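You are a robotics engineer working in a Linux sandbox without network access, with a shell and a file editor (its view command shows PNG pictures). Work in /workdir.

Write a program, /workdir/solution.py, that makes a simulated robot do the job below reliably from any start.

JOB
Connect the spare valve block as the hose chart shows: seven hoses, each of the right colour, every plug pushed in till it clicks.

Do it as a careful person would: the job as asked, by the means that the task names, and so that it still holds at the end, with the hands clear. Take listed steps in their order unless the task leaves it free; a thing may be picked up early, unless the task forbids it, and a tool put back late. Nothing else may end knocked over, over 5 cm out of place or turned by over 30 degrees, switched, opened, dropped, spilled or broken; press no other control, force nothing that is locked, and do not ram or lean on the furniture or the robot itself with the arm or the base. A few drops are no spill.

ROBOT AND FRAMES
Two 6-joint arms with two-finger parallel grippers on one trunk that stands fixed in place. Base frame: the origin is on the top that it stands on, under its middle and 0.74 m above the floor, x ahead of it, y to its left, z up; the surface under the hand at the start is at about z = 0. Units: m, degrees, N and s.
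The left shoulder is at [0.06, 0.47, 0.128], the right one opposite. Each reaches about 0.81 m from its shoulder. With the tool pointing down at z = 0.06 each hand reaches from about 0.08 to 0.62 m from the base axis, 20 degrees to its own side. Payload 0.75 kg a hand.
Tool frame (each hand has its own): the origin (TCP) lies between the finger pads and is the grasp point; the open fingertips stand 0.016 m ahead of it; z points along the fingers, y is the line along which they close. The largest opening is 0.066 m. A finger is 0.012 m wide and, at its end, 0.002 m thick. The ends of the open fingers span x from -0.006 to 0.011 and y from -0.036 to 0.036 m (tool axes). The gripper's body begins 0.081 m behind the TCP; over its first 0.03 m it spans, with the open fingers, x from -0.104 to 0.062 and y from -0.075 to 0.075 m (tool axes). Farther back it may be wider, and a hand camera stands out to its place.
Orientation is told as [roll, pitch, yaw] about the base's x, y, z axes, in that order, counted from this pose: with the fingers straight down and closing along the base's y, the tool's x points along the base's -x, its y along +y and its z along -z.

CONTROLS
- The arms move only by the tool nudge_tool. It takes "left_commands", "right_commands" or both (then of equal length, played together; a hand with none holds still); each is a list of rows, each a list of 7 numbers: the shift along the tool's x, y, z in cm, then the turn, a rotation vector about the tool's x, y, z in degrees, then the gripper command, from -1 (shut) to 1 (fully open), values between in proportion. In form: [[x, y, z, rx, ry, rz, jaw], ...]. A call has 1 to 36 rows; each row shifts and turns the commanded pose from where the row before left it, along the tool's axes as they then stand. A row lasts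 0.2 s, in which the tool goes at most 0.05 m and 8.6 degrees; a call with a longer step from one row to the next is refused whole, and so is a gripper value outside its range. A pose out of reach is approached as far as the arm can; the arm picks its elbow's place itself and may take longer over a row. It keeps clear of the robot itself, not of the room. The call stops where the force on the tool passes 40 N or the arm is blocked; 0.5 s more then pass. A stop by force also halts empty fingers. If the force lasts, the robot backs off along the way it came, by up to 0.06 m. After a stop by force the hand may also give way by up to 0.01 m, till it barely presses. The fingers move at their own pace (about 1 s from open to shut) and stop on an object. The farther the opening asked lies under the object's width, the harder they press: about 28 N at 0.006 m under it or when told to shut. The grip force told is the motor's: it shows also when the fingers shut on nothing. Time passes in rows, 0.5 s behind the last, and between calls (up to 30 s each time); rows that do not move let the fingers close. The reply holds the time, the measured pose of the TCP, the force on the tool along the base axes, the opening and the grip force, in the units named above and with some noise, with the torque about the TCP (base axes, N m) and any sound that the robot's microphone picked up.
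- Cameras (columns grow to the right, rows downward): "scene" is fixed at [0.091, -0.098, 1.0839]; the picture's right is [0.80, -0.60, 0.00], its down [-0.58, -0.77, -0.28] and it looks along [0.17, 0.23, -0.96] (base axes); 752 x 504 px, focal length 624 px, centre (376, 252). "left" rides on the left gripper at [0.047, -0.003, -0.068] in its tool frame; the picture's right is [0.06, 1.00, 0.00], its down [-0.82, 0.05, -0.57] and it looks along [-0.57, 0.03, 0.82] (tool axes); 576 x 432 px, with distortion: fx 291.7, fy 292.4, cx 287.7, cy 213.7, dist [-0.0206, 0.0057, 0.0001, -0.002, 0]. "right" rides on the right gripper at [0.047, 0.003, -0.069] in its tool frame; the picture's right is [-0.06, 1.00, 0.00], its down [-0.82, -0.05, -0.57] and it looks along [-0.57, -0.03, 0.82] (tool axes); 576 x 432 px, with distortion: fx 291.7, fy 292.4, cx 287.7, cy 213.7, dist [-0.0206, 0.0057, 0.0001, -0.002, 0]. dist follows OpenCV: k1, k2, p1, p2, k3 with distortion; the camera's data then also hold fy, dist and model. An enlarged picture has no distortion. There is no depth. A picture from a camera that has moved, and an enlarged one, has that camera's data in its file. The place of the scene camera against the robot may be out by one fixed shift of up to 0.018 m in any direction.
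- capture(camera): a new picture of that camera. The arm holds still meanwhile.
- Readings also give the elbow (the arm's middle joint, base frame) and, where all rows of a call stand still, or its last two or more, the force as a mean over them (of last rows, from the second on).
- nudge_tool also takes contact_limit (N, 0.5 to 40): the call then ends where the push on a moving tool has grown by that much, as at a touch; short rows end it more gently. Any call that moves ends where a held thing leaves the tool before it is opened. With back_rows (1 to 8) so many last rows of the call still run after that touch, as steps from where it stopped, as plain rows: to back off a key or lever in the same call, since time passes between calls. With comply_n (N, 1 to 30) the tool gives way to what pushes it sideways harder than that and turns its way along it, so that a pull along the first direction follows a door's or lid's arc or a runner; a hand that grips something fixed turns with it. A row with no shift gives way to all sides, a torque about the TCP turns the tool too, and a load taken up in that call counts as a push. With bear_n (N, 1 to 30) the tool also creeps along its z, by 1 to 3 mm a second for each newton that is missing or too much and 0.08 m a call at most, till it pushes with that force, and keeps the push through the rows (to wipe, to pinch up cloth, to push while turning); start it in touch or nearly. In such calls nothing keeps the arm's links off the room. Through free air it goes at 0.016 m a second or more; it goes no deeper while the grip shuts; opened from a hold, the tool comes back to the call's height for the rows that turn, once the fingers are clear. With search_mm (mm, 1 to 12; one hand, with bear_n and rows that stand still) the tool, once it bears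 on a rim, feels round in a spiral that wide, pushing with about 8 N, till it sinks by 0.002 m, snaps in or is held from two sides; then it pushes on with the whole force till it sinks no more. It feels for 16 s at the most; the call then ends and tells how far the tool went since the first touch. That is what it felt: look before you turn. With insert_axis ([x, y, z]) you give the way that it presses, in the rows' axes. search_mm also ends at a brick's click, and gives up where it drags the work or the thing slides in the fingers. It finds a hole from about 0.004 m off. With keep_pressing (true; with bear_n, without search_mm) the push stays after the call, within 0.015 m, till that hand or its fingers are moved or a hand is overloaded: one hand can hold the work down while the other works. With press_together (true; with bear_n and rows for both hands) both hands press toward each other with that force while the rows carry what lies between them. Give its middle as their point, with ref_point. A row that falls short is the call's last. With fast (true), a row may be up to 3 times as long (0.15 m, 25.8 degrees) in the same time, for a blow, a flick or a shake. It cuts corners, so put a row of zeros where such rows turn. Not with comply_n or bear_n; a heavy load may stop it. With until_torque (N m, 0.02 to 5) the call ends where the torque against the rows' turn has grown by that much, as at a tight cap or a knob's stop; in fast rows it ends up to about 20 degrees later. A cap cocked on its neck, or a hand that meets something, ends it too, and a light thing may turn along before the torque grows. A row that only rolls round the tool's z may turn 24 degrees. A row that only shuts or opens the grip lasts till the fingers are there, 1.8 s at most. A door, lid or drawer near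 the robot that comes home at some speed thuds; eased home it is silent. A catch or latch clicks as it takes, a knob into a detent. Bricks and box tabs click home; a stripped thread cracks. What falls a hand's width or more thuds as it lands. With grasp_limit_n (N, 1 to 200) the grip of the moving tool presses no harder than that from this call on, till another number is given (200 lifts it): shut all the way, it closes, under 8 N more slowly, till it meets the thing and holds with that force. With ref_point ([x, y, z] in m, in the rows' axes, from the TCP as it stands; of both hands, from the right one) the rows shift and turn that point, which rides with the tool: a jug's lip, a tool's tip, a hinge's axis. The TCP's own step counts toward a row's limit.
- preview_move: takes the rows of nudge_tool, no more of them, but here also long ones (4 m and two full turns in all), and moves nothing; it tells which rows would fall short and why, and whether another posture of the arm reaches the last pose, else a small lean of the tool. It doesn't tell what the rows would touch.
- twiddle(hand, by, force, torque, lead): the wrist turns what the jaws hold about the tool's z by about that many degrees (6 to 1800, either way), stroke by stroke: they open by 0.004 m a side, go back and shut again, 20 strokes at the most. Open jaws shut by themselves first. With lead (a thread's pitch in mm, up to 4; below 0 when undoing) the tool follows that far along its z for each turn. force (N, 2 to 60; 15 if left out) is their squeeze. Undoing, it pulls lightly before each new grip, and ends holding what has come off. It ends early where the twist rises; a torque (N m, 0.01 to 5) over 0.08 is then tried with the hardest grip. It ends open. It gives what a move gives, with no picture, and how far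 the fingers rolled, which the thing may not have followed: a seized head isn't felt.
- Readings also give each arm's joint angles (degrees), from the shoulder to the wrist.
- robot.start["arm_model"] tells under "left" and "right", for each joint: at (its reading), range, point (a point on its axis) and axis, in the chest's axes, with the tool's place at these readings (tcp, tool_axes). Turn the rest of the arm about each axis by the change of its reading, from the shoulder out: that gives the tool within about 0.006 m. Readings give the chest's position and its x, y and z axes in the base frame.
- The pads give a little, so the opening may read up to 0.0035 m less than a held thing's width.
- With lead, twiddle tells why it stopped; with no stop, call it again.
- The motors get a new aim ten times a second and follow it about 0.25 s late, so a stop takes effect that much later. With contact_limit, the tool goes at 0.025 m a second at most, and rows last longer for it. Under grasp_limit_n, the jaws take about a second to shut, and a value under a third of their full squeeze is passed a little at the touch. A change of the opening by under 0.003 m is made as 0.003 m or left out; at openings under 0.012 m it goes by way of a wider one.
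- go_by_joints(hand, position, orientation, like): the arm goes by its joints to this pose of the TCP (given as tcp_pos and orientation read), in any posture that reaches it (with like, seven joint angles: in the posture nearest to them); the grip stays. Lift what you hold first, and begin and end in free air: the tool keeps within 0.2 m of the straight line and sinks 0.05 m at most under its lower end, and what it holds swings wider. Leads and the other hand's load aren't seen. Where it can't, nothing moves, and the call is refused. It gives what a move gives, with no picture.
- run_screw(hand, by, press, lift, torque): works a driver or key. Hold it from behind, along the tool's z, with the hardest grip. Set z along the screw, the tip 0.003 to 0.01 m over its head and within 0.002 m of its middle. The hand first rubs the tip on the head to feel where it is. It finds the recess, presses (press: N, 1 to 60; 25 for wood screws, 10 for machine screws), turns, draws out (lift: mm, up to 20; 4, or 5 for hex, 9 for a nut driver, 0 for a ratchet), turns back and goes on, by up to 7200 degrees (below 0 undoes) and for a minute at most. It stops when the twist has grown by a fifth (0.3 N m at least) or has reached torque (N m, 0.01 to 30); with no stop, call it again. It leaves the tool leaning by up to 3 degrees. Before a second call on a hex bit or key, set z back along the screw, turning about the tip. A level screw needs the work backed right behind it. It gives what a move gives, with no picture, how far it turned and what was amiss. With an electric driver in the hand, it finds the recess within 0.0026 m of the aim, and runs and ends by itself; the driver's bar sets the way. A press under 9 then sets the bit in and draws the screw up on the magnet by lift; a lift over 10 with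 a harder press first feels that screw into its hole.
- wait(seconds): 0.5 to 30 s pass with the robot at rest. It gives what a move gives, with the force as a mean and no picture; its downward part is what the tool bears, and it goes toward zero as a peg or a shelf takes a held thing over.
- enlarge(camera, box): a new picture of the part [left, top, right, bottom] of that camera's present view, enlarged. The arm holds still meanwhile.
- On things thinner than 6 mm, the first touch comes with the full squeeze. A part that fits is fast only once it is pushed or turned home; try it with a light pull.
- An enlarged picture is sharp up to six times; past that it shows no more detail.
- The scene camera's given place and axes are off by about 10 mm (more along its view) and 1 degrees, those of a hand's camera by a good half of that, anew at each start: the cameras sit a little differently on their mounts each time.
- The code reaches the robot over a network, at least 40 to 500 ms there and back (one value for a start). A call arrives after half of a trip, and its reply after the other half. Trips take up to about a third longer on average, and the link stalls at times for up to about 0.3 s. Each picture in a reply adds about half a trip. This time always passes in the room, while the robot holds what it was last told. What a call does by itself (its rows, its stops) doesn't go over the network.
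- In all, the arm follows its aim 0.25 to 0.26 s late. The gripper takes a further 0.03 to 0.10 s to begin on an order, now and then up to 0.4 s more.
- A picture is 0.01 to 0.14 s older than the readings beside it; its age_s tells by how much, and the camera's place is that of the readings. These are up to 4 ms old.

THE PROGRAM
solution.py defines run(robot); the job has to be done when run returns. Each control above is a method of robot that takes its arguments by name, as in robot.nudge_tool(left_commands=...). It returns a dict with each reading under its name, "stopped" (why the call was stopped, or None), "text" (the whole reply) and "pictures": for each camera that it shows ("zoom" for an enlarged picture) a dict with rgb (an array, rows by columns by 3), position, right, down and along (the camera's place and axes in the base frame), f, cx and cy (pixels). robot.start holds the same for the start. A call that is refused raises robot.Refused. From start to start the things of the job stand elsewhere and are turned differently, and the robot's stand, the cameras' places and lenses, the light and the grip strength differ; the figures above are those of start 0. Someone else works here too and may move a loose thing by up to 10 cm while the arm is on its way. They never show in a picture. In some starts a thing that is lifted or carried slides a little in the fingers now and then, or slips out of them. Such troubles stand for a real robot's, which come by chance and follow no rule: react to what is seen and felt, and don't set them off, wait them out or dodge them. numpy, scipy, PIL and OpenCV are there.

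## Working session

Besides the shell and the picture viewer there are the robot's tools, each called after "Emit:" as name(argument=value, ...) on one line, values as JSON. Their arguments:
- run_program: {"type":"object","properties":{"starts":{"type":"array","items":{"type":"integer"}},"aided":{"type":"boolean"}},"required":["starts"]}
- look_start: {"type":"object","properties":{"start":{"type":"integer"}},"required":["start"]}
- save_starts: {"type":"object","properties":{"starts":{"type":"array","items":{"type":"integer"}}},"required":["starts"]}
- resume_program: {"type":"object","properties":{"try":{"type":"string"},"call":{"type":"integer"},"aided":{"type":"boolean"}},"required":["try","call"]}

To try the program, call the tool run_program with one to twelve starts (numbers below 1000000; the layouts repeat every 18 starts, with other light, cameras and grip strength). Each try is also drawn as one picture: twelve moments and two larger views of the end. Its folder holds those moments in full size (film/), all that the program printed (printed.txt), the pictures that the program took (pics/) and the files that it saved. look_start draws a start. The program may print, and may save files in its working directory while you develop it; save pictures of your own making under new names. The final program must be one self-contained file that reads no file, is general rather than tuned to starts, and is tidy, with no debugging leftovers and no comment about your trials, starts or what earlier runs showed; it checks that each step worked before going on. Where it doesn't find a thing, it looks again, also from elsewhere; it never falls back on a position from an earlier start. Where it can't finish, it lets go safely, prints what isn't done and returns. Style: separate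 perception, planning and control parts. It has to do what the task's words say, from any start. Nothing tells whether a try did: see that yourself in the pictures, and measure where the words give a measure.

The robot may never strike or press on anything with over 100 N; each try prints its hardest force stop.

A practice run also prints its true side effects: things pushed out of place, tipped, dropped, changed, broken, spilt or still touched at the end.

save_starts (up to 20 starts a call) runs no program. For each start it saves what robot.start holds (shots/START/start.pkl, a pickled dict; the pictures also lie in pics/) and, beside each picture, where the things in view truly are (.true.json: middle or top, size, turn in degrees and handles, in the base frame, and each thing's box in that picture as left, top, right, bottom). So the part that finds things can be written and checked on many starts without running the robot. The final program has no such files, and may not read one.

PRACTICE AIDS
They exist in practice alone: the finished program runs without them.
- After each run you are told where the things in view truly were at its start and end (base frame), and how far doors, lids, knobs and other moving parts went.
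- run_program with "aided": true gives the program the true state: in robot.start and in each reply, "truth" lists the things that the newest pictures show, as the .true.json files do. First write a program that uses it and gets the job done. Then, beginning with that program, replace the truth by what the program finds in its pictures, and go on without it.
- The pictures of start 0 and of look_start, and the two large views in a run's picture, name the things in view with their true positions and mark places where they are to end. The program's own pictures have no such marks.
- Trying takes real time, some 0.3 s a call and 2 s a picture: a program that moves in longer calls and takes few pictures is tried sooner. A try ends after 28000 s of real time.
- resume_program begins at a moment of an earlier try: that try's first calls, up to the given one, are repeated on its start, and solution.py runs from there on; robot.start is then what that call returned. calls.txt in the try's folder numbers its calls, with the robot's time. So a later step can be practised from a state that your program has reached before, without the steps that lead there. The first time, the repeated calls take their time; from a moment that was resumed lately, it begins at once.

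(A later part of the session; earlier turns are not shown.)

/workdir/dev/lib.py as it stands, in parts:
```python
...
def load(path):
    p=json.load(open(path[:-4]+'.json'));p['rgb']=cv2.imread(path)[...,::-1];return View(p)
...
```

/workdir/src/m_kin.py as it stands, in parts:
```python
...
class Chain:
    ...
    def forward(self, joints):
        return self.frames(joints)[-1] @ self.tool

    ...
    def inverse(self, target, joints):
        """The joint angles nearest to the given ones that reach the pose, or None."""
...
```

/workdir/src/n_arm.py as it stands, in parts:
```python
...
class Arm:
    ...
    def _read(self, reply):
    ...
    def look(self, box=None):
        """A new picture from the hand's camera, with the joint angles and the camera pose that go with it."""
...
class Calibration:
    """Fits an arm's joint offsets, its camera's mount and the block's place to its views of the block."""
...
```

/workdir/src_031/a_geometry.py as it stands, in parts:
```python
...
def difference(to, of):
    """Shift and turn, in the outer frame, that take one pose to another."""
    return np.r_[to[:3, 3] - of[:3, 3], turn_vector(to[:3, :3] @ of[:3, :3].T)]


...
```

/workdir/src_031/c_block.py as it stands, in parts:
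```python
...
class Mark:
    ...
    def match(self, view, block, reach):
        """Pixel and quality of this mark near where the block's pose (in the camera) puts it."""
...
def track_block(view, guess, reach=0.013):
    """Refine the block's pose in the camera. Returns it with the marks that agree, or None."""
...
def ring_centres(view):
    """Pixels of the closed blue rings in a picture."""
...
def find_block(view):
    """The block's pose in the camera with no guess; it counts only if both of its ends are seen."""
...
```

Emit:
run_program(starts=[18,20,21,22,23,25,19,24,26,27,28,29])

```text
start 18: the program ran to its end; ended at 1122 s after 849 calls; force stops 10, the hardest at 40 N; side effects: none; picture: runs/032_start18/film.png
truly, at the start (base frame, m): blue air hose middle [0.329, 0.375, 0.004]; hose plug middle [0.192, 0.409, 0.007], turned -104.0 degrees; hose plug middle [0.466, 0.341, 0.007], turned -104.0 degrees; blue air hose middle [0.306, 0.305, 0.004]; hose plug middle [0.167, 0.329, 0.007], turned -100.0 degrees; hose plug middle [0.445, 0.282, 0.007], turned -100.0 degrees; blue air hose middle [0.351, 0.256, 0.004]; hose plug middle [0.21, 0.269, 0.007], turned -95.0 degrees; hose plug middle [0.491, 0.244, 0.007], turned -95.0 degrees; blue air hose middle [0.341, 0.187, 0.004]; hose plug middle [0.201, 0.173, 0.007], turned -84.0 degrees; hose plug middle [0.482, 0.201, 0.007], turned -84.0 degrees; black air hose middle [0.479, -0.163, 0.004]; hose plug middle [0.341, -0.134, 0.007], turned -103.0 degrees; hose plug middle [0.618, -0.182, 0.007], turned -95.0 degrees; black air hose middle [0.431, -0.104, 0.004]
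truly, at the end (base frame, m): blue air hose middle [0.356, 0.092, 0.067]; hose plug middle [0.399, 0.137, 0.034], turned 90.0 degrees; hose plug middle [0.454, 0.069, 0.1], turned -89.0 degrees; blue air hose middle [0.354, 0.116, 0.072]; hose plug middle [0.399, 0.103, 0.034], turned 89.0 degrees; hose plug middle [0.453, 0.137, 0.1], turned -90.0 degrees; blue air hose middle [0.355, 0.041, 0.071]; hose plug middle [0.453, 0.035, 0.1], turned -89.0 degrees; blue air hose middle [0.355, 0.068, 0.071]; hose plug middle [0.399, 0.035, 0.034], turned 89.0 degrees; hose plug middle [0.454, 0.103, 0.1], turned -89.0 degrees; black air hose middle [0.354, -0.005, 0.074]; hose plug middle [0.399, -0.033, 0.034], turned 90.0 degrees; hose plug middle [0.453, 0.001, 0.1], turned -91.0 degrees; black air hose middle [0.355, -0.036, 0.07]; hose plug middle [0.399, 0.001, 0.034], turned 92.0 degrees
Done: 1-C blue, 2-A blue, 3-D blue, 4-B blue, 5-G black, 6-E black, 7-F red.

start 20: the program ran to its end; ended at 1069 s after 755 calls; force stops 6, the hardest at 40 N; side effects: none; picture: runs/032_start20/film.png
truly, at the start (base frame, m): blue air hose middle [0.363, 0.319, 0.004]; hose plug middle [0.223, 0.303, 0.007], turned -84.0 degrees; hose plug middle [0.503, 0.335, 0.007], turned -84.0 degrees; blue air hose middle [0.328, 0.25, 0.004]; hose plug middle [0.188, 0.233, 0.007], turned -83.0 degrees; hose plug middle [0.468, 0.266, 0.007], turned -83.0 degrees; blue air hose middle [0.324, 0.203, 0.004]; hose plug middle [0.184, 0.191, 0.007], turned -85.0 degrees; hose plug middle [0.464, 0.217, 0.007], turned -83.0 degrees; blue air hose middle [0.4, 0.191, 0.004]; hose plug middle [0.263, 0.159, 0.007], turned -77.0 degrees; hose plug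 middle [0.538, 0.224, 0.007], turned -76.0 degrees; black air hose middle [0.401, -0.188, 0.004]; hose plug middle [0.26, -0.19, 0.007], turned -89.0 degrees; hose plug middle [0.542, -0.187, 0.007], turned -89.0 degrees; black air hose middle [0.369, -0.232, 0.007]
truly, at the end (base frame, m): blue air hose middle [0.355, 0.042, 0.066]; hose plug middle [0.399, 0.087, 0.034], turned 90.0 degrees; hose plug middle [0.453, 0.019, 0.1], turned -89.0 degrees; blue air hose middle [0.354, 0.066, 0.072]; hose plug middle [0.399, 0.053, 0.034], turned 89.0 degrees; hose plug middle [0.454, 0.087, 0.1], turned -90.0 degrees; blue air hose middle [0.355, -0.009, 0.072]; hose plug middle [0.398, 0.019, 0.034], turned 89.0 degrees; hose plug middle [0.454, -0.015, 0.1], turned -89.0 degrees; blue air hose middle [0.355, 0.017, 0.07]; hose plug middle [0.399, -0.014, 0.034], turned 88.0 degrees; hose plug middle [0.454, 0.053, 0.1], turned -89.0 degrees; black air hose middle [0.401, -0.188, 0.004]; hose plug middle [0.26, -0.19, 0.007], turned -89.0 degrees; hose plug middle [0.542, -0.187, 0.007], turned -89.0 degrees; black air hose middle [0.369, -0.232, 0.007]
port 5: the valve block was not found
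port 5: the valve block was not found
port 5: the valve block was not found
port 5: the valve block was not found
port 6: the valve block was not found
port 6: the valve block was not found
port 6: the valve block was not found
port 6: the valve block was not found
port 7: the valve block was not found
port 7: the valve block was not found
port 7: the valve block was not found
port 7: the valve block was not found
port 5: the valve block was not found
port 5: the valve block was not found
port 5: the valve block was not found
port 5: the valve block was not found
port 6: the valve block was not found
port 6: the valve block was not found
port 6: the valve block was not found
port 6: the valve block was not found
port 7: the valve block was not found
port 7: the valve block was not found
port 7: the valve block was not found
port 7: the valve block was not found
Not done: no plug is home in port 5, 6, 7, E, F, G.

start 21: the program ran to its end; ended at 1511 s after 1079 calls; force stops 11, the hardest at 40 N; side effects: none; picture: runs/032_start21/film.png
truly, at the start (base frame, m): blue air hose middle [0.432, 0.31, 0.004]; hose plug middle [0.292, 0.294, 0.007], turned -84.0 degrees; hose plug middle [0.572, 0.326, 0.007], turned -84.0 degrees; blue air hose middle [0.321, 0.257, 0.007]; hose plug middle [0.188, 0.302, 0.007], turned -106.0 degrees; hose plug middle [0.45, 0.2, 0.008], turned -118.0 degrees; blue air hose middle [0.449, 0.248, 0.004]; hose plug middle [0.31, 0.224, 0.007], turned -79.0 degrees; hose plug middle [0.588, 0.266, 0.007], turned -84.0 degrees; blue air hose middle [0.395, 0.155, 0.004]; hose plug middle [0.254, 0.149, 0.007], turned -87.0 degrees; hose plug middle [0.536, 0.162, 0.007], turned -87.0 degrees; black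 air hose middle [0.371, -0.182, 0.004]; hose plug middle [0.512, -0.179, 0.007], turned -88.0 degrees; black air hose middle [0.407, -0.234, 0.004]; hose plug middle [0.266, -0.244, 0.007], turned -86.0 degrees
truly, at the end (base frame, m): blue air hose middle [0.356, 0.042, 0.068]; blue air hose middle [0.354, 0.068, 0.074]; hose plug middle [0.454, 0.087, 0.1], turned 90.0 degrees; blue air hose middle [0.355, 0.017, 0.071]; black air hose middle [0.355, -0.085, 0.07]; black air hose middle [0.356, -0.052, 0.07]; red air hose middle [0.357, -0.086, 0.069]; hose plug middle [0.399, -0.117, 0.034], turned 90.0 degrees; cable grommet middle [0.239, -0.46, 0.027], turned -90.0 degrees; cable grommet middle [0.239, -0.36, 0.027], turned -90.0 degrees; rail thumb nut middle [0.286, -0.435, 0.027], turned -90.0 degrees; rail thumb nut middle [0.286, -0.385, 0.027], turned -90.0 degrees; rail spacer middle [0.286, -0.485, 0.024], turned -90.0 degrees; rail spacer middle [0.286, -0.335, 0.024], turned -90.0 degrees; terminal rail middle [0.341, -0.41, 0.031], turned -90.0 degrees; housing parts board middle [0.351, -0.41, 0.013], turned -90.0 degrees
looking for the chart: too few views of the valve block
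port 4: too few views of the valve block
port 4: too few views of the valve block
port 4: too few views of the valve block
port 4: too few views of the valve block
port 3: too few views of the valve block
port 3: too few views of the valve block
port 3: too few views of the valve block
port 3: too few views of the valve block
port 2: too few views of the valve block
port 2: too few views of the valve block
port 2: too few views of the valve block
port 2: too few views of the valve block
port 1: too few views of the valve block
port 1: too few views of the valve block
port 1: too few views of the valve block
port 1: too few views of the valve block
port 5: stopped in row 5 (right hand): the held thing left the tool; the commanded pose is now the measured one
port 3: stopped in row 6 (left hand): the held thing left the tool; the commanded pose is now the measured one
Done: 1-C blue, 2-A blue, 3-D blue, 4-B blue, 5-G black, 6-E black, 7-F red.

start 22: the program ran to its end; ended at 1230 s after 829 calls; force stops 14, the hardest at 40 N; side effects: none; picture: runs/032_start22/film.png
truly, at the start (base frame, m): blue air hose middle [0.355, 0.279, 0.004]; hose plug middle [0.214, 0.282, 0.007], turned -92.0 degrees; hose plug middle [0.496, 0.275, 0.007], turned -93.0 degrees; blue air hose middle [0.397, 0.224, 0.006]; hose plug middle [0.337, 0.096, 0.007], turned -25.0 degrees; hose plug middle [0.447, 0.356, 0.007], turned -17.0 degrees; blue air hose middle [0.422, 0.101, 0.004]; hose plug middle [0.288, 0.058, 0.007], turned -75.0 degrees; hose plug middle [0.552, 0.156, 0.007], turned -64.0 degrees; blue air hose middle [0.429, 0.153, 0.009]; hose plug middle [0.325, 0.248, 0.007], turned 47.0 degrees; hose plug middle [0.533, 0.058, 0.007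], turned 48.0 degrees; black air hose middle [0.337, -0.215, 0.005]; hose plug middle [0.197, -0.236, 0.007], turned -82.0 degrees; hose plug middle [0.476, -0.196, 0.014], turned -83.0 degrees; black air hose middle [0.401, -0.267, 0.004]
truly, at the end (base frame, m): blue air hose middle [0.356, -0.007, 0.069]; hose plug middle [0.399, 0.037, 0.034], turned 90.0 degrees; hose plug middle [0.454, -0.031, 0.1], turned -89.0 degrees; blue air hose middle [0.356, -0.034, 0.073]; hose plug middle [0.399, -0.065, 0.034], turned 90.0 degrees; hose plug middle [0.454, 0.003, 0.1], turned -89.0 degrees; blue air hose middle [0.355, -0.058, 0.074]; hose plug middle [0.399, -0.031, 0.034], turned 89.0 degrees; hose plug middle [0.454, -0.065, 0.1], turned -90.0 degrees; blue air hose middle [0.354, 0.018, 0.074]; hose plug middle [0.399, 0.003, 0.034], turned -92.0 degrees; hose plug middle [0.454, 0.037, 0.1], turned 90.0 degrees; black air hose middle [0.355, -0.133, 0.07]; hose plug middle [0.399, -0.099, 0.034], turned 91.0 degrees; hose plug middle [0.454, -0.167, 0.1], turned -92.0 degrees; black air hose middle [0.355, -0.103, 0.07]
Done: 1-C blue, 2-A blue, 3-D blue, 4-B blue, 5-G black, 6-E black, 7-F red.

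start 23: the program ran to its end; ended at 1122 s after 853 calls; force stops 9, the hardest at 40 N; side effects: none; picture: runs/032_start23/film.png
truly, at the start (base frame, m): blue air hose middle [0.281, 0.275, 0.004]; hose plug middle [0.147, 0.23, 0.007], turned -71.0 degrees; hose plug middle [0.414, 0.32, 0.007], turned -72.0 degrees; blue air hose middle [0.419, 0.23, 0.004]; hose plug middle [0.278, 0.23, 0.007], turned -90.0 degrees; hose plug middle [0.56, 0.228, 0.007], turned -91.0 degrees; blue air hose middle [0.283, 0.152, 0.007]; hose plug middle [0.165, 0.075, 0.007], turned -55.0 degrees; hose plug middle [0.407, 0.219, 0.007], turned -65.0 degrees; blue air hose middle [0.354, 0.174, 0.004]; hose plug middle [0.216, 0.201, 0.007], turned -105.0 degrees; hose plug middle [0.495, 0.165, 0.007], turned -89.0 degrees; black air hose middle [0.418, -0.23, 0.004]; hose plug middle [0.277, -0.218, 0.007], turned -94.0 degrees; hose plug middle [0.557, -0.25, 0.007], turned -99.0 degrees; black air hose middle [0.254, -0.243, 0.01]
truly, at the end (base frame, m): blue air hose middle [0.306, 0.043, 0.066]; hose plug middle [0.349, 0.087, 0.034], turned 90.0 degrees; hose plug middle [0.404, 0.019, 0.1], turned -89.0 degrees; blue air hose middle [0.305, 0.065, 0.071]; hose plug middle [0.349, 0.053, 0.034], turned 89.0 degrees; hose plug middle [0.404, 0.087, 0.1], turned -90.0 degrees; blue air hose middle [0.306, 0.017, 0.07]; hose plug middle [0.349, -0.015, 0.034], turned 89.0 degrees; hose plug middle [0.404, 0.053, 0.1], turned -90.0 degrees; blue air hose middle [0.305, -0.01, 0.07]; hose plug middle [0.349, 0.019, 0.034], turned 89.0 degrees; hose plug middle [0.404, -0.015, 0.1], turned -89.0 degrees; black air hose middle [0.306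, -0.081, 0.071]; hose plug middle [0.349, -0.049, 0.034], turned 91.0 degrees; hose plug middle [0.404, -0.117, 0.1], turned -89.0 degrees; black air hose middle [0.304, -0.055, 0.074]
Done: 1-C blue, 2-A blue, 3-D blue, 4-B blue, 5-G black, 6-E black, 7-F red.

start 25: the program ran to its end; ended at 1316 s after 959 calls; force stops 15, the hardest at 40 N; side effects: none; picture: runs/032_start25/film.png
truly, at the start (base frame, m): blue air hose middle [0.36, 0.415, 0.004]; hose plug middle [0.219, 0.4, 0.007], turned -84.0 degrees; hose plug middle [0.5, 0.43, 0.007], turned -84.0 degrees; blue air hose middle [0.52, 0.395, 0.004]; hose plug middle [0.383, 0.361, 0.007], turned -76.0 degrees; hose plug middle [0.657, 0.43, 0.007], turned -76.0 degrees; blue air hose middle [0.397, 0.325, 0.004]; hose plug middle [0.257, 0.343, 0.007], turned -97.0 degrees; hose plug middle [0.537, 0.306, 0.007], turned -98.0 degrees; blue air hose middle [0.352, 0.236, 0.004]; hose plug middle [0.213, 0.21, 0.007], turned -79.0 degrees; hose plug middle [0.49, 0.263, 0.007], turned -79.0 degrees; black air hose middle [0.339, -0.083, 0.004]; hose plug middle [0.479, -0.098, 0.007], turned -96.0 degrees; black air hose middle [0.406, -0.122, 0.004]; hose plug middle [0.266, -0.112, 0.007], turned -94.0 degrees
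truly, at the end (base frame, m): blue air hose middle [0.356, 0.143, 0.067]; hose plug middle [0.399, 0.187, 0.034], turned 90.0 degrees; hose plug middle [0.454, 0.119, 0.1], turned -90.0 degrees; blue air hose middle [0.355, 0.165, 0.073]; hose plug middle [0.399, 0.153, 0.034], turned 90.0 degrees; hose plug middle [0.454, 0.187, 0.1], turned -90.0 degrees; blue air hose middle [0.355, 0.09, 0.071]; hose plug middle [0.399, 0.119, 0.034], turned 89.0 degrees; hose plug middle [0.454, 0.085, 0.1], turned -89.0 degrees; blue air hose middle [0.355, 0.12, 0.071]; hose plug middle [0.398, 0.086, 0.034], turned 89.0 degrees; hose plug middle [0.454, 0.154, 0.1], turned 91.0 degrees; black air hose middle [0.339, -0.083, 0.004]; hose plug middle [0.199, -0.069, 0.007], turned -96.0 degrees; hose plug middle [0.479, -0.098, 0.007], turned -96.0 degrees; black air hose middle [0.356, 0.018, 0.075]
port 5: the valve block was not found
port 5: the valve block was not found
port 5: the valve block was not found
port 5: the valve block was not found
port 6: the valve block was not found
port 6: the valve block was not found
port 6: the valve block was not found
port 6: the valve block was not found
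port 6: no plug was found that the hand can take
port 6: no plug was found that the hand can take
port 6: the plug is no longer where it was seen
port 6: no plug was found that the hand can take
port C: stopped in row 5 (left hand): the held thing left the tool; the commanded pose is now the measured one
Not done: no plug is home in port 6, E.

start 19: the program ran to its end; ended at 1193 s after 861 calls; force stops 10, the hardest at 40 N; side effects: none; picture: runs/032_start19/film.png
truly, at the start (base frame, m): blue air hose middle [0.358, 0.296, 0.008]; hose plug middle [0.248, 0.383, 0.007], turned -127.0 degrees; hose plug middle [0.46, 0.199, 0.007], turned -140.0 degrees; blue air hose middle [0.438, 0.303, 0.004]; hose plug middle [0.297, 0.306, 0.007], turned -90.0 degrees; hose plug middle [0.579, 0.297, 0.007], turned -93.0 degrees; blue air hose middle [0.37, 0.237, 0.004]; hose plug middle [0.23, 0.255, 0.007], turned -97.0 degrees; hose plug middle [0.51, 0.219, 0.007], turned -97.0 degrees; blue air hose middle [0.373, 0.151, 0.004]; hose plug middle [0.232, 0.146, 0.007], turned -88.0 degrees; hose plug middle [0.514, 0.156, 0.007], turned -88.0 degrees; black air hose middle [0.378, -0.197, 0.004]; hose plug middle [0.24, -0.219, 0.007], turned -77.0 degrees; hose plug middle [0.519, -0.195, 0.007], turned -94.0 degrees; black air hose middle [0.292, -0.179, 0.006]
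truly, at the end (base frame, m): blue air hose middle [0.355, 0.066, 0.073]; hose plug middle [0.399, 0.053, 0.034], turned 86.0 degrees; hose plug middle [0.454, 0.087, 0.1], turned -90.0 degrees; blue air hose middle [0.356, 0.042, 0.068]; hose plug middle [0.399, 0.087, 0.034], turned 90.0 degrees; hose plug middle [0.454, 0.019, 0.1], turned -89.0 degrees; blue air hose middle [0.355, -0.009, 0.074]; hose plug middle [0.398, 0.019, 0.034], turned 89.0 degrees; hose plug middle [0.454, -0.015, 0.1], turned -90.0 degrees; blue air hose middle [0.356, 0.018, 0.071]; hose plug middle [0.399, -0.015, 0.034], turned 89.0 degrees; hose plug middle [0.454, 0.053, 0.1], turned -90.0 degrees; black air hose middle [0.355, -0.054, 0.07]; hose plug middle [0.399, -0.083, 0.034], turned 91.0 degrees; hose plug middle [0.454, -0.049, 0.1], turned -91.0 degrees; black air hose middle [0.355, -0.083, 0.071]
Done: 1-C blue, 2-A blue, 3-D blue, 4-B blue, 5-G black, 6-E black, 7-F red.

start 24: the program ran to its end; ended at 1526 s after 1006 calls; force stops 8, the hardest at 40 N; side effects: none; picture: runs/032_start24/film.png
truly, at the start (base frame, m): blue air hose middle [0.322, 0.28, 0.004]; hose plug middle [0.186, 0.242, 0.007], turned -74.0 degrees; hose plug middle [0.458, 0.318, 0.007], turned -74.0 degrees; blue air hose middle [0.296, 0.183, 0.004]; hose plug middle [0.154, 0.181, 0.007], turned -89.0 degrees; hose plug middle [0.436, 0.187, 0.007], turned -88.0 degrees; blue air hose middle [0.354, 0.169, 0.004]; hose plug middle [0.214, 0.157, 0.007], turned -82.0 degrees; hose plug middle [0.495, 0.172, 0.007], turned -90.0 degrees; blue air hose middle [0.311, 0.105, 0.004]; hose plug middle [0.17, 0.093, 0.007], turned -85.0 degrees; hose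 plug middle [0.451, 0.116, 0.007], turned -85.0 degrees; black air hose middle [0.379, -0.212, 0.007]; hose plug middle [0.243, -0.248, 0.007], turned -75.0 degrees; black air hose middle [0.432, -0.3, 0.004]; hose plug middle [0.301, -0.349, 0.007], turned -65.0 degrees
truly, at the end (base frame, m): blue air hose middle [0.305, -0.008, 0.065]; hose plug middle [0.349, 0.037, 0.034], turned 90.0 degrees; hose plug middle [0.403, -0.031, 0.1], turned -90.0 degrees; blue air hose middle [0.304, 0.016, 0.07]; hose plug middle [0.349, 0.003, 0.034], turned 89.0 degrees; hose plug middle [0.403, 0.037, 0.1], turned -90.0 degrees; blue air hose middle [0.305, -0.06, 0.07]; hose plug middle [0.349, -0.031, 0.034], turned 89.0 degrees; hose plug middle [0.403, -0.065, 0.1], turned -89.0 degrees; blue air hose middle [0.306, -0.033, 0.069]; hose plug middle [0.349, -0.065, 0.034], turned 89.0 degrees; hose plug middle [0.404, 0.003, 0.1], turned -90.0 degrees; black air hose middle [0.305, -0.134, 0.072]; hose plug middle [0.349, -0.1, 0.034], turned 92.0 degrees; hose plug middle [0.404, -0.167, 0.1], turned -92.0 degrees; black air hose middle [0.305, -0.105, 0.075]
port 6: the fingers did not get down beside the plug
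port 6: the fingers did not get down beside the plug
port 6: the fingers did not get down beside the plug
Done: 1-C blue, 2-A blue, 3-D blue, 4-B blue, 5-G black, 6-E black, 7-F red.

start 26: the program ran to its end; ended at 1163 s after 893 calls; force stops 12, the hardest at 40 N; side effects: none; picture: runs/032_start26/film.png
truly, at the start (base frame, m): blue air hose middle [0.453, 0.32, 0.004]; hose plug middle [0.313, 0.309, 0.007], turned -85.0 degrees; hose plug middle [0.594, 0.331, 0.007], turned -85.0 degrees; blue air hose middle [0.444, 0.271, 0.004]; hose plug middle [0.305, 0.25, 0.007], turned -81.0 degrees; hose plug middle [0.584, 0.293, 0.007], turned -81.0 degrees; blue air hose middle [0.409, 0.199, 0.004]; hose plug middle [0.268, 0.193, 0.007], turned -88.0 degrees; hose plug middle [0.55, 0.204, 0.007], turned -88.0 degrees; blue air hose middle [0.393, 0.145, 0.004]; hose plug middle [0.252, 0.146, 0.007], turned -90.0 degrees; hose plug middle [0.534, 0.144, 0.007], turned -91.0 degrees; black air hose middle [0.462, -0.162, 0.042]; hose plug middle [0.341, -0.104, 0.025], turned 92.0 degrees; hose plug middle [0.587, -0.215, 0.009], turned 44.0 degrees; black air hose middle [0.37, -0.197, 0.006]
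truly, at the end (base frame, m): blue air hose middle [0.356, 0.042, 0.067]; hose plug middle [0.399, 0.087, 0.034], turned 90.0 degrees; hose plug middle [0.454, 0.019, 0.1], turned -89.0 degrees; blue air hose middle [0.355, 0.065, 0.072]; hose plug middle [0.399, 0.053, 0.034], turned 89.0 degrees; hose plug middle [0.454, 0.087, 0.1], turned -90.0 degrees; blue air hose middle [0.355, -0.009, 0.072]; hose plug middle [0.399, 0.019, 0.034], turned 89.0 degrees; hose plug middle [0.454, -0.015, 0.1], turned -89.0 degrees; blue air hose middle [0.356, 0.017, 0.071]; hose plug middle [0.399, -0.015, 0.034], turned 90.0 degrees; hose plug middle [0.454, 0.053, 0.1], turned -89.0 degrees; black air hose middle [0.355, -0.055, 0.075]; hose plug middle [0.399, -0.083, 0.034], turned -90.0 degrees; hose plug middle [0.454, -0.049, 0.1], turned 87.0 degrees; black air hose middle [0.354, -0.09, 0.071]
port 6: the plug is no longer where it was seen
Done: 1-C blue, 2-A blue, 3-D blue, 4-B blue, 5-G black, 6-E black, 7-F red.

start 27: the program ran to its end; ended at 1398 s after 985 calls; force stops 10, the hardest at 40 N; side effects: none; picture: runs/032_start27/film.png
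truly, at the start (base frame, m): blue air hose middle [0.507, 0.316, 0.004]; hose plug middle [0.371, 0.356, 0.007], turned -107.0 degrees; hose plug middle [0.642, 0.276, 0.007], turned -107.0 degrees; blue air hose middle [0.409, 0.248, 0.004]; hose plug middle [0.268, 0.243, 0.007], turned -88.0 degrees; hose plug middle [0.55, 0.253, 0.007], turned -88.0 degrees; blue air hose middle [0.503, 0.174, 0.004]; hose plug middle [0.364, 0.156, 0.007], turned -85.0 degrees; hose plug middle [0.641, 0.204, 0.007], turned -75.0 degrees; blue air hose middle [0.404, 0.13, 0.004]; hose plug middle [0.265, 0.109, 0.007], turned -84.0 degrees; hose plug middle [0.542, 0.159, 0.007], turned -76.0 degrees; black air hose middle [0.382, -0.16, 0.004]; hose plug middle [0.243, -0.14, 0.007], turned -98.0 degrees; hose plug middle [0.522, -0.18, 0.007], turned -98.0 degrees; black air hose middle [0.405, -0.221, 0.004]
truly, at the end (base frame, m): blue air hose middle [0.356, 0.043, 0.068]; hose plug middle [0.398, 0.087, 0.034], turned 90.0 degrees; hose plug middle [0.453, 0.019, 0.1], turned -89.0 degrees; blue air hose middle [0.355, -0.009, 0.072]; hose plug middle [0.399, 0.019, 0.034], turned 90.0 degrees; hose plug middle [0.454, -0.015, 0.1], turned -89.0 degrees; blue air hose middle [0.355, 0.064, 0.073]; hose plug middle [0.399, 0.053, 0.034], turned 89.0 degrees; hose plug middle [0.454, 0.087, 0.1], turned -88.0 degrees; blue air hose middle [0.355, 0.017, 0.071]; hose plug middle [0.399, -0.015, 0.034], turned 89.0 degrees; hose plug middle [0.454, 0.053, 0.1], turned -87.0 degrees; black air hose middle [0.355, -0.084, 0.071]; hose plug middle [0.399, -0.049, 0.034], turned 91.0 degrees; hose plug middle [0.454, -0.117, 0.1], turned -90.0 degrees; black air hose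 middle [0.355, -0.055, 0.074]
port 5: the valve block was not found
port 5: the valve block was not found
port 5: the valve block was not found
port 5: the valve block was not found
port 6: the valve block was not found
port 6: the valve block was not found
port 6: the valve block was not found
port 6: the valve block was not found
port 7: the valve block was not found
port 7: the valve block was not found
port 7: the valve block was not found
port 7: the valve block was not found
port 5: the valve block was not found
port 5: the valve block was not found
port 5: the valve block was not found
Done: 1-C blue, 2-A blue, 3-D blue, 4-B blue, 5-G black, 6-E black, 7-F red.

start 28: the program ran to its end; ended at 1141 s after 893 calls; force stops 11, the hardest at 40 N; side effects: none; picture: runs/032_start28/film.png
truly, at the start (base frame, m): blue air hose middle [0.376, 0.277, 0.004]; hose plug middle [0.239, 0.242, 0.007], turned -76.0 degrees; hose plug middle [0.513, 0.311, 0.007], turned -76.0 degrees; blue air hose middle [0.29, 0.171, 0.004]; hose plug middle [0.155, 0.129, 0.007], turned -72.0 degrees; hose plug middle [0.424, 0.214, 0.007], turned -72.0 degrees; blue air hose middle [0.518, 0.166, 0.004]; hose plug middle [0.38, 0.133, 0.007], turned -77.0 degrees; hose plug middle [0.655, 0.199, 0.007], turned -77.0 degrees; blue air hose middle [0.392, 0.098, 0.004]; hose plug middle [0.252, 0.083, 0.007], turned -84.0 degrees; hose plug middle [0.532, 0.114, 0.007], turned -84.0 degrees; black air hose middle [0.376, -0.201, 0.004]; hose plug middle [0.241, -0.16, 0.007], turned -107.0 degrees; hose plug middle [0.511, -0.243, 0.007], turned -107.0 degrees; black air hose middle [0.312, -0.231, 0.004]
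truly, at the end (base frame, m): blue air hose middle [0.356, -0.007, 0.067]; hose plug middle [0.399, 0.037, 0.034], turned 90.0 degrees; hose plug middle [0.454, -0.031, 0.1], turned -89.0 degrees; blue air hose middle [0.355, -0.058, 0.074]; hose plug middle [0.399, -0.031, 0.034], turned 89.0 degrees; hose plug middle [0.454, -0.065, 0.1], turned -88.0 degrees; blue air hose middle [0.355, 0.014, 0.071]; hose plug middle [0.399, 0.003, 0.034], turned 89.0 degrees; hose plug middle [0.454, 0.037, 0.1], turned -89.0 degrees; blue air hose middle [0.355, -0.034, 0.07]; hose plug middle [0.399, -0.064, 0.034], turned 88.0 degrees; hose plug middle [0.454, 0.003, 0.1], turned -90.0 degrees; black air hose middle [0.354, -0.135, 0.07]; hose plug middle [0.398, -0.099, 0.034], turned 92.0 degrees; hose plug middle [0.454, -0.167, 0.1], turned -91.0 degrees; black air hose middle [0.356, -0.102, 0.07]
Done: 1-C blue, 2-A blue, 3-D blue, 4-B blue, 5-G black, 6-E black, 7-F red.

start 29: the program ran to its end; ended at 1404 s after 887 calls; force stops 10, the hardest at 40 N; side effects: none; picture: runs/032_start29/film.png
truly, at the start (base frame, m): blue air hose middle [0.433, 0.348, 0.004]; hose plug middle [0.293, 0.358, 0.007], turned -94.0 degrees; hose plug middle [0.574, 0.337, 0.007], turned -94.0 degrees; blue air hose middle [0.463, 0.26, 0.004]; hose plug middle [0.322, 0.246, 0.007], turned -84.0 degrees; hose plug middle [0.603, 0.273, 0.007], turned -85.0 degrees; blue air hose middle [0.421, 0.219, 0.004]; hose plug middle [0.281, 0.205, 0.007], turned -84.0 degrees; hose plug middle [0.561, 0.233, 0.007], turned -84.0 degrees; blue air hose middle [0.338, 0.157, 0.004]; hose plug middle [0.197, 0.146, 0.007], turned -86.0 degrees; hose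 plug middle [0.478, 0.168, 0.007], turned -86.0 degrees; black air hose middle [0.309, -0.174, 0.004]; hose plug middle [0.17, -0.145, 0.007], turned -102.0 degrees; hose plug middle [0.447, -0.203, 0.007], turned -102.0 degrees; black air hose middle [0.479, -0.236, 0.004]
truly, at the end (base frame, m): blue air hose middle [0.356, 0.042, 0.067]; hose plug middle [0.399, 0.087, 0.034], turned 90.0 degrees; hose plug middle [0.454, 0.019, 0.1], turned -90.0 degrees; blue air hose middle [0.355, 0.064, 0.071]; hose plug middle [0.399, 0.053, 0.034], turned 88.0 degrees; hose plug middle [0.454, 0.087, 0.1], turned -91.0 degrees; blue air hose middle [0.355, -0.01, 0.069]; hose plug middle [0.399, 0.019, 0.034], turned 89.0 degrees; hose plug middle [0.454, -0.015, 0.1], turned -89.0 degrees; blue air hose middle [0.355, 0.018, 0.069]; hose plug middle [0.399, -0.015, 0.034], turned 89.0 degrees; hose plug middle [0.454, 0.053, 0.1], turned -90.0 degrees; black air hose middle [0.355, -0.084, 0.071]; hose plug middle [0.399, -0.049, 0.034], turned 92.0 degrees; hose plug middle [0.454, -0.117, 0.1], turned -90.0 degrees; black air hose middle [0.354, -0.055, 0.074]
port 5: the valve block was not found
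port 5: the valve block was not found
Done: 1-C blue, 2-A blue, 3-D blue, 4-B blue, 5-G black, 6-E black, 7-F red.
```

```bash
cd /workdir; ls runs/032_start20/pics | wc -l; ls runs/032_start20/pics | tail -12; ls runs/032_start21/pics | head -30; cat dev/mont.py; grep -c . runs/032_start20/calls.txt; tail -5 runs/032_start20/calls.txt | cut -c1-200
```

```text
364
753_zoom.json
753_zoom.png
773_zoom.json
773_zoom.png
776_zoom.json
776_zoom.png
791_zoom.json
791_zoom.png
794_zoom.json
794_zoom.png
809_zoom.json
809_zoom.png
000_left.json
000_left.png
000_right.json
000_right.png
000_scene.json
000_scene.png
004_left.json
004_left.png
006_left.json
006_left.png
009_left.json
009_left.png
011_left.json
011_left.png
014_left.json
014_left.png
018_right.json
018_right.png
020_right.json
020_right.png
023_right.json
023_right.png
025_right.json
025_right.png
027_right.json
027_right.png
030_right.json
030_right.png
034_left.json
034_left.png
import sys, cv2, numpy as np, os
def mont(files,out,cols=2,w=None,flip=False,label=True):
    ims=[]
    for f in files:
        im=cv2.imread(f) if isinstance(f,str) else f
        if flip: im=np.ascontiguousarray(im[::-1,::-1])
        if w: im=cv2.resize(im,(w,int(im.shape[0]*w/im.shape[1])),interpolation=cv2.INTER_AREA if w<im.shape[1] else cv2.INTER_CUBIC)
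        if label and isinstance(f,str): cv2.putText(im,os.path.basename(f)[:-4],(4,16),0,0.5,(0,255,0),1)
        ims.append(im)
    W=max(i.shape[1] for i in ims)
    rows=[]
    for k in range(0,len(ims),cols):
        r=ims[k:k+cols];H=max(i.shape[0] for i in r)
        c=np.zeros((H,W*cols,3),np.uint8)
        for j,i in enumerate(r): c[:i.shape[0],j*W:j*W+i.shape[1]]=i
        rows.append(c)
    cv2.imwrite(out,np.vstack(rows))
if __name__=='__main__':
    import argparse
    a=argparse.ArgumentParser();a.add_argument('f',nargs='+');a.add_argument('-o',default='/workdir/v/a.png');a.add_argument('-c',type=int,default=2);a.add_argument('-w',type=int);a.add_argument('-r',action='store_true')
    a=a.parse_args();mont(a.f,a.o,a.c,a.w,a.r)
755
751 1062.1 s nudge_tool
752 1062.2 s enlarge
753 1063.7 s nudge_tool
754 1065.3 s nudge_tool
755 1068.7 s nudge_tool
```

```bash
cd /workdir && mkdir -p v && ls runs/032_start20/pics/*right.png | head -8; python dev/mont.py $(ls runs/032_start20/pics/*right.png | sed -n 2,3p) $(ls runs/032_start27/pics/*right.png | sed -n 2,3p) runs/032_start21/pics/00[46]_left.png -c 2 -w 576
```

```text
runs/032_start20/pics/000_right.png
runs/032_start20/pics/285_right.png
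runs/032_start20/pics/287_right.png
runs/032_start20/pics/289_right.png
runs/032_start20/pics/291_right.png
runs/032_start20/pics/295_right.png
runs/032_start20/pics/298_right.png
runs/032_start20/pics/300_right.png
```

View /workdir/v/a.png

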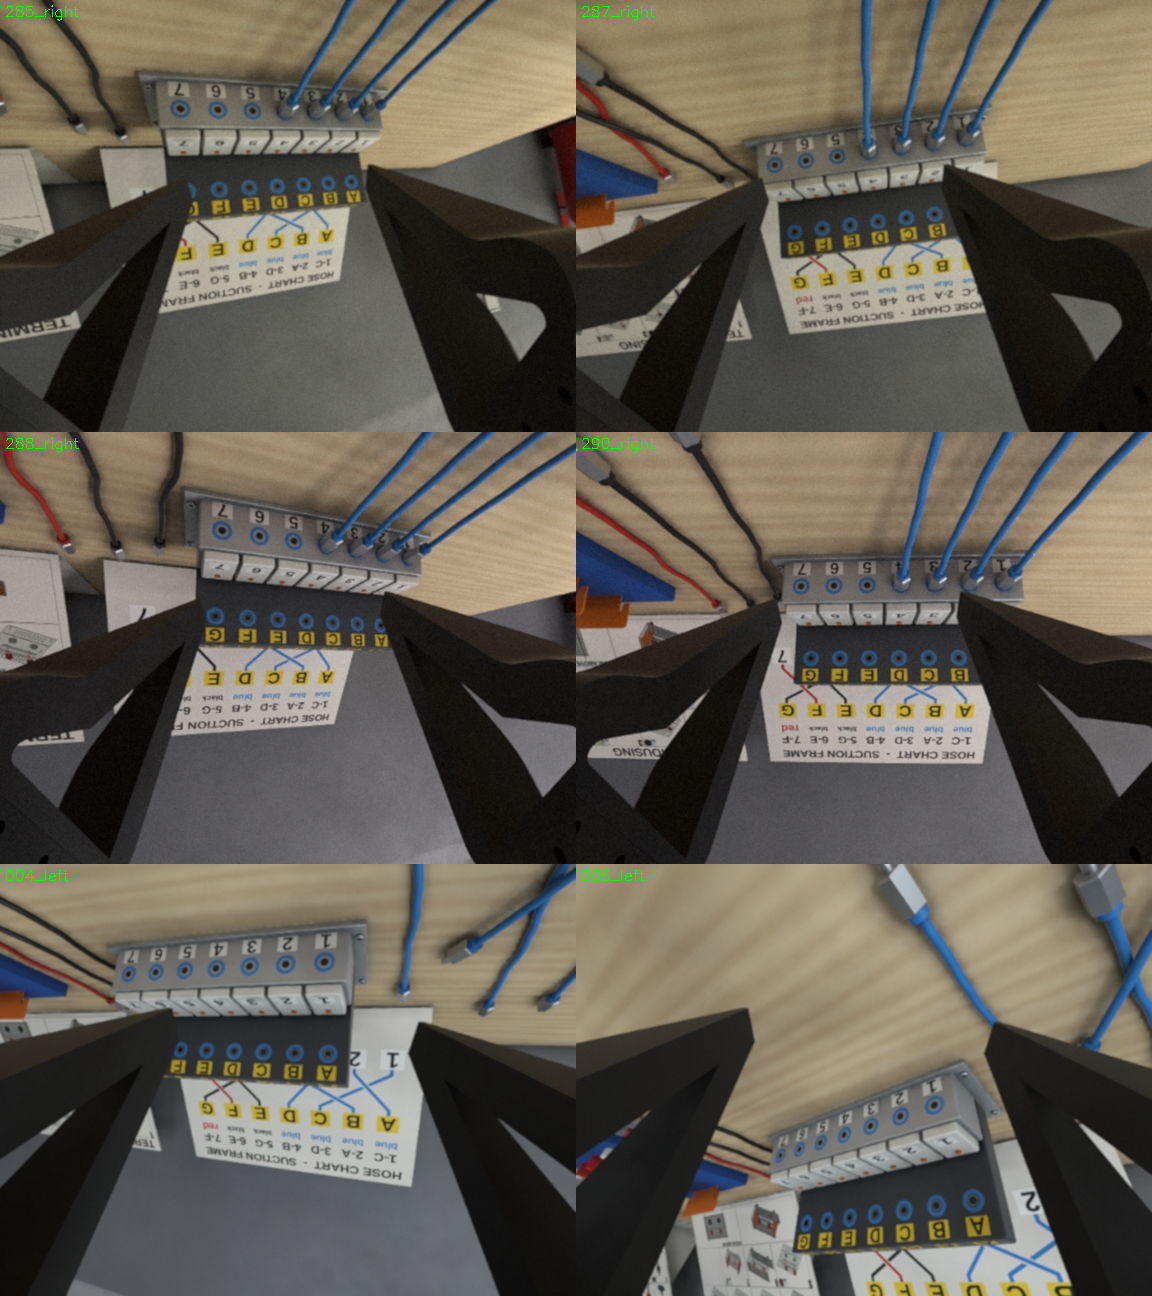

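```bash
cd /workdir/dev && cat > cal1.py <<'E'
from data import *
import sys
d='/workdir/runs/032_start21/pics/'
for f in sorted(glob.glob(d+'*_left.png'))[1:22]:
    v=load(f);t=time.time();r=ring_centres(v);b=find_block(v)
    print(f[-12:],len(r),None if b is None else (len(b[1]),(v.reported@b[0])[:3,3],rpy((v.reported@b[0])[:3,:3]).round(1)),'%.1fs'%(time.time()-t))
E
python cal1.py; sed -n 1,20p ../runs/032_start21/calls.txt; python mont.py $(ls ../runs/032_start21/pics/*left.png | sed -n 2,7p) -c 3 -w 500
```

```text
004_left.png 13 (20, array([ 0.383 , -0.0304,  0.0452]), array([ 1.7, -3.9, -4.3])) 1.1s
006_left.png 14 None 1.2s
009_left.png 10 None 0.7s
011_left.png 12 (28, array([ 0.3866, -0.0259,  0.0442]), array([ 2.1, -3.9, -4.1])) 0.7s
014_left.png 5 None 0.0s
034_left.png 13 (23, array([ 0.3836, -0.0293,  0.0444]), array([ 1.8, -4. , -4.2])) 0.9s
037_left.png 14 None 0.9s
039_left.png 10 None 0.7s
042_left.png 12 (28, array([ 0.3864, -0.0258,  0.0441]), array([ 2.1, -3.9, -4.1])) 1.0s
044_left.png 5 None 0.0s
049_left.png 13 (22, array([ 0.3832, -0.0293,  0.0447]), array([ 1.8, -3.9, -4.1])) 1.3s
052_left.png 13 None 1.2s
054_left.png 11 None 0.7s
057_left.png 13 (27, array([ 0.3868, -0.0256,  0.0444]), array([ 2.1, -3.9, -4.1])) 0.8s
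059_left.png 4 None 0.0s
064_left.png 13 (22, array([ 0.3831, -0.029 ,  0.0446]), array([ 1.8, -4. , -4.1])) 1.2s
067_left.png 13 None 1.4s
069_left.png 10 None 0.9s
072_left.png 12 (28, array([ 0.387 , -0.0257,  0.0444]), array([ 2.1, -3.9, -4.1])) 0.8s
074_left.png 4 None 0.0s
079_left.png 13 (21, array([ 0.3833, -0.0293,  0.0445]), array([ 1.8, -3.9, -4.1])) 1.2s
1 2.8 s nudge_tool
2 5.4 s nudge_tool
3 5.5 s capture
4 9.3 s nudge_tool
5 9.4 s capture
6 13.6 s nudge_tool
7 13.7 s capture
8 16.7 s nudge_tool
9 16.8 s capture
10 20.3 s nudge_tool
11 20.4 s capture
12 24.1 s nudge_tool
13 26.9 s nudge_tool
14 27.0 s capture
15 30.5 s nudge_tool
16 30.6 s capture
17 34.9 s nudge_tool
18 35.0 s capture
19 37.2 s nudge_tool
20 37.3 s capture
```

View /workdir/v/a.png

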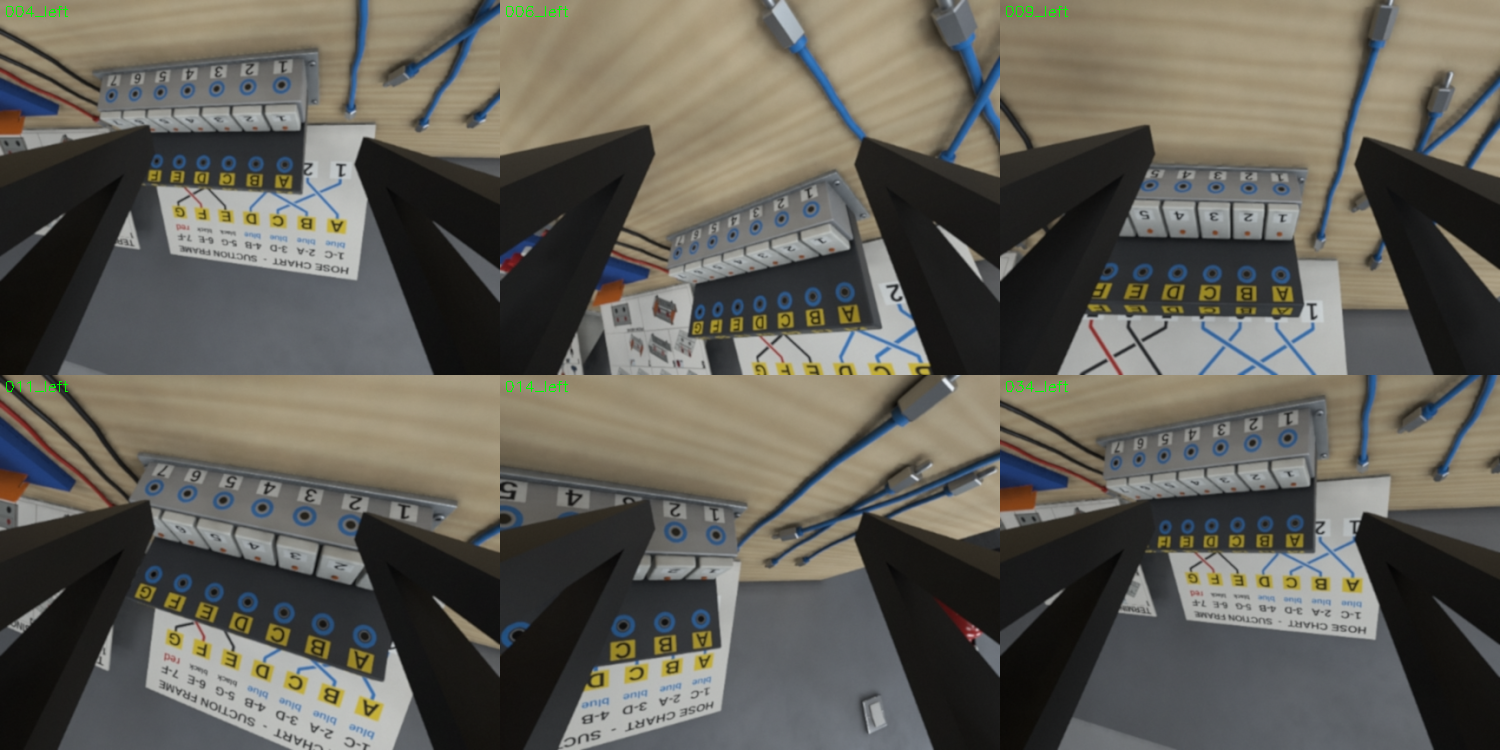

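```bash
cd /workdir/dev && cat > calrep.py <<'E'
from data import *
class Fake:
    class Refused(Exception): pass
def replay_views(run,side,first=0,count=None):
    """views of one side (captures) with joints, as Arm.look would give"""
    L=pickle.load(open(f'/workdir/runs/{run}/log.pkl','rb'))
    files=sorted(glob.glob(f'/workdir/runs/{run}/pics/*_{side}.png'))
    r=Fake();r.start=dict(L[0][2]);p=json.load(open(files[0][:-4]+'.json'));p['rgb']=cv2.imread(files[0])[...,::-1];r.start['pictures']={side:p}
    A=Arm(r,side);k=0;out=[]
    for n,(name,kw,o) in enumerate(L[1:],1):
        if name=='nudge_tool': A._read(o)
        elif name=='capture' and kw['camera']==side:
            k+=1;p=json.load(open(files[k][:-4]+'.json'));p['rgb']=cv2.imread(files[k])[...,::-1]
            r.capture=lambda camera,p=p:{'pictures':{side:p}}
            v=A.look();v.call=n;v.file=files[k];out.append(v)
            if count and len(out)>=first+count: break
    return A,out[first:]
if __name__=='__main__':
    A,V=replay_views('032_start21','left',0,5)
    c=Calibration(A)
    for v in V:
        v.camera=A.chain.forward(v.joints+A.offsets)@A.mount
        f=find_block(v)
        if c.block is not None:
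            g=inverse(v.camera)@c.block;t=track_block(v,g)
            hits=[m.kind[0] for m in MARKS if m.match(v,g,0.013)]
            print(v.file[-12:],'find',f and len(f[1]),'track',t and (len(t[1]),(difference(t[0],g)[:3]*1000).round(1),np.degrees(difference(t[0],g)[3:]).round(1)),''.join(hits))
            f=f or (t if t and len(t[1])>=12 else None)
        if f: c.add(v,f[0]);print('  offs',np.degrees(A.offsets).round(1),c.block[:3,3],rpy(c.block[:3,:3]))
E
python calrep.py
```

```text
  offs [-0.  -0.  -0.   3.5 -1.   0.8] [ 0.3729 -0.0297  0.034 ] [ 0.      0.     -2.6719]
006_left.png find None track None 
009_left.png find None track None 
011_left.png find 28 track (28, array([0.4, 5.9, 2.6]), array([-0.4,  0. , -0.3])) rrrrrrrrrrrrryyyyyyywwwww
  offs [ 0.   0.1 -0.3  3.6  0.3  1.8] [ 0.3829 -0.0196  0.034 ] [ 0.      0.     -0.9571]
014_left.png find None track (10, array([-6.1,  2.5, -4.2]), array([-0.4,  0.3, -0.9])) rrrrryyyww
```

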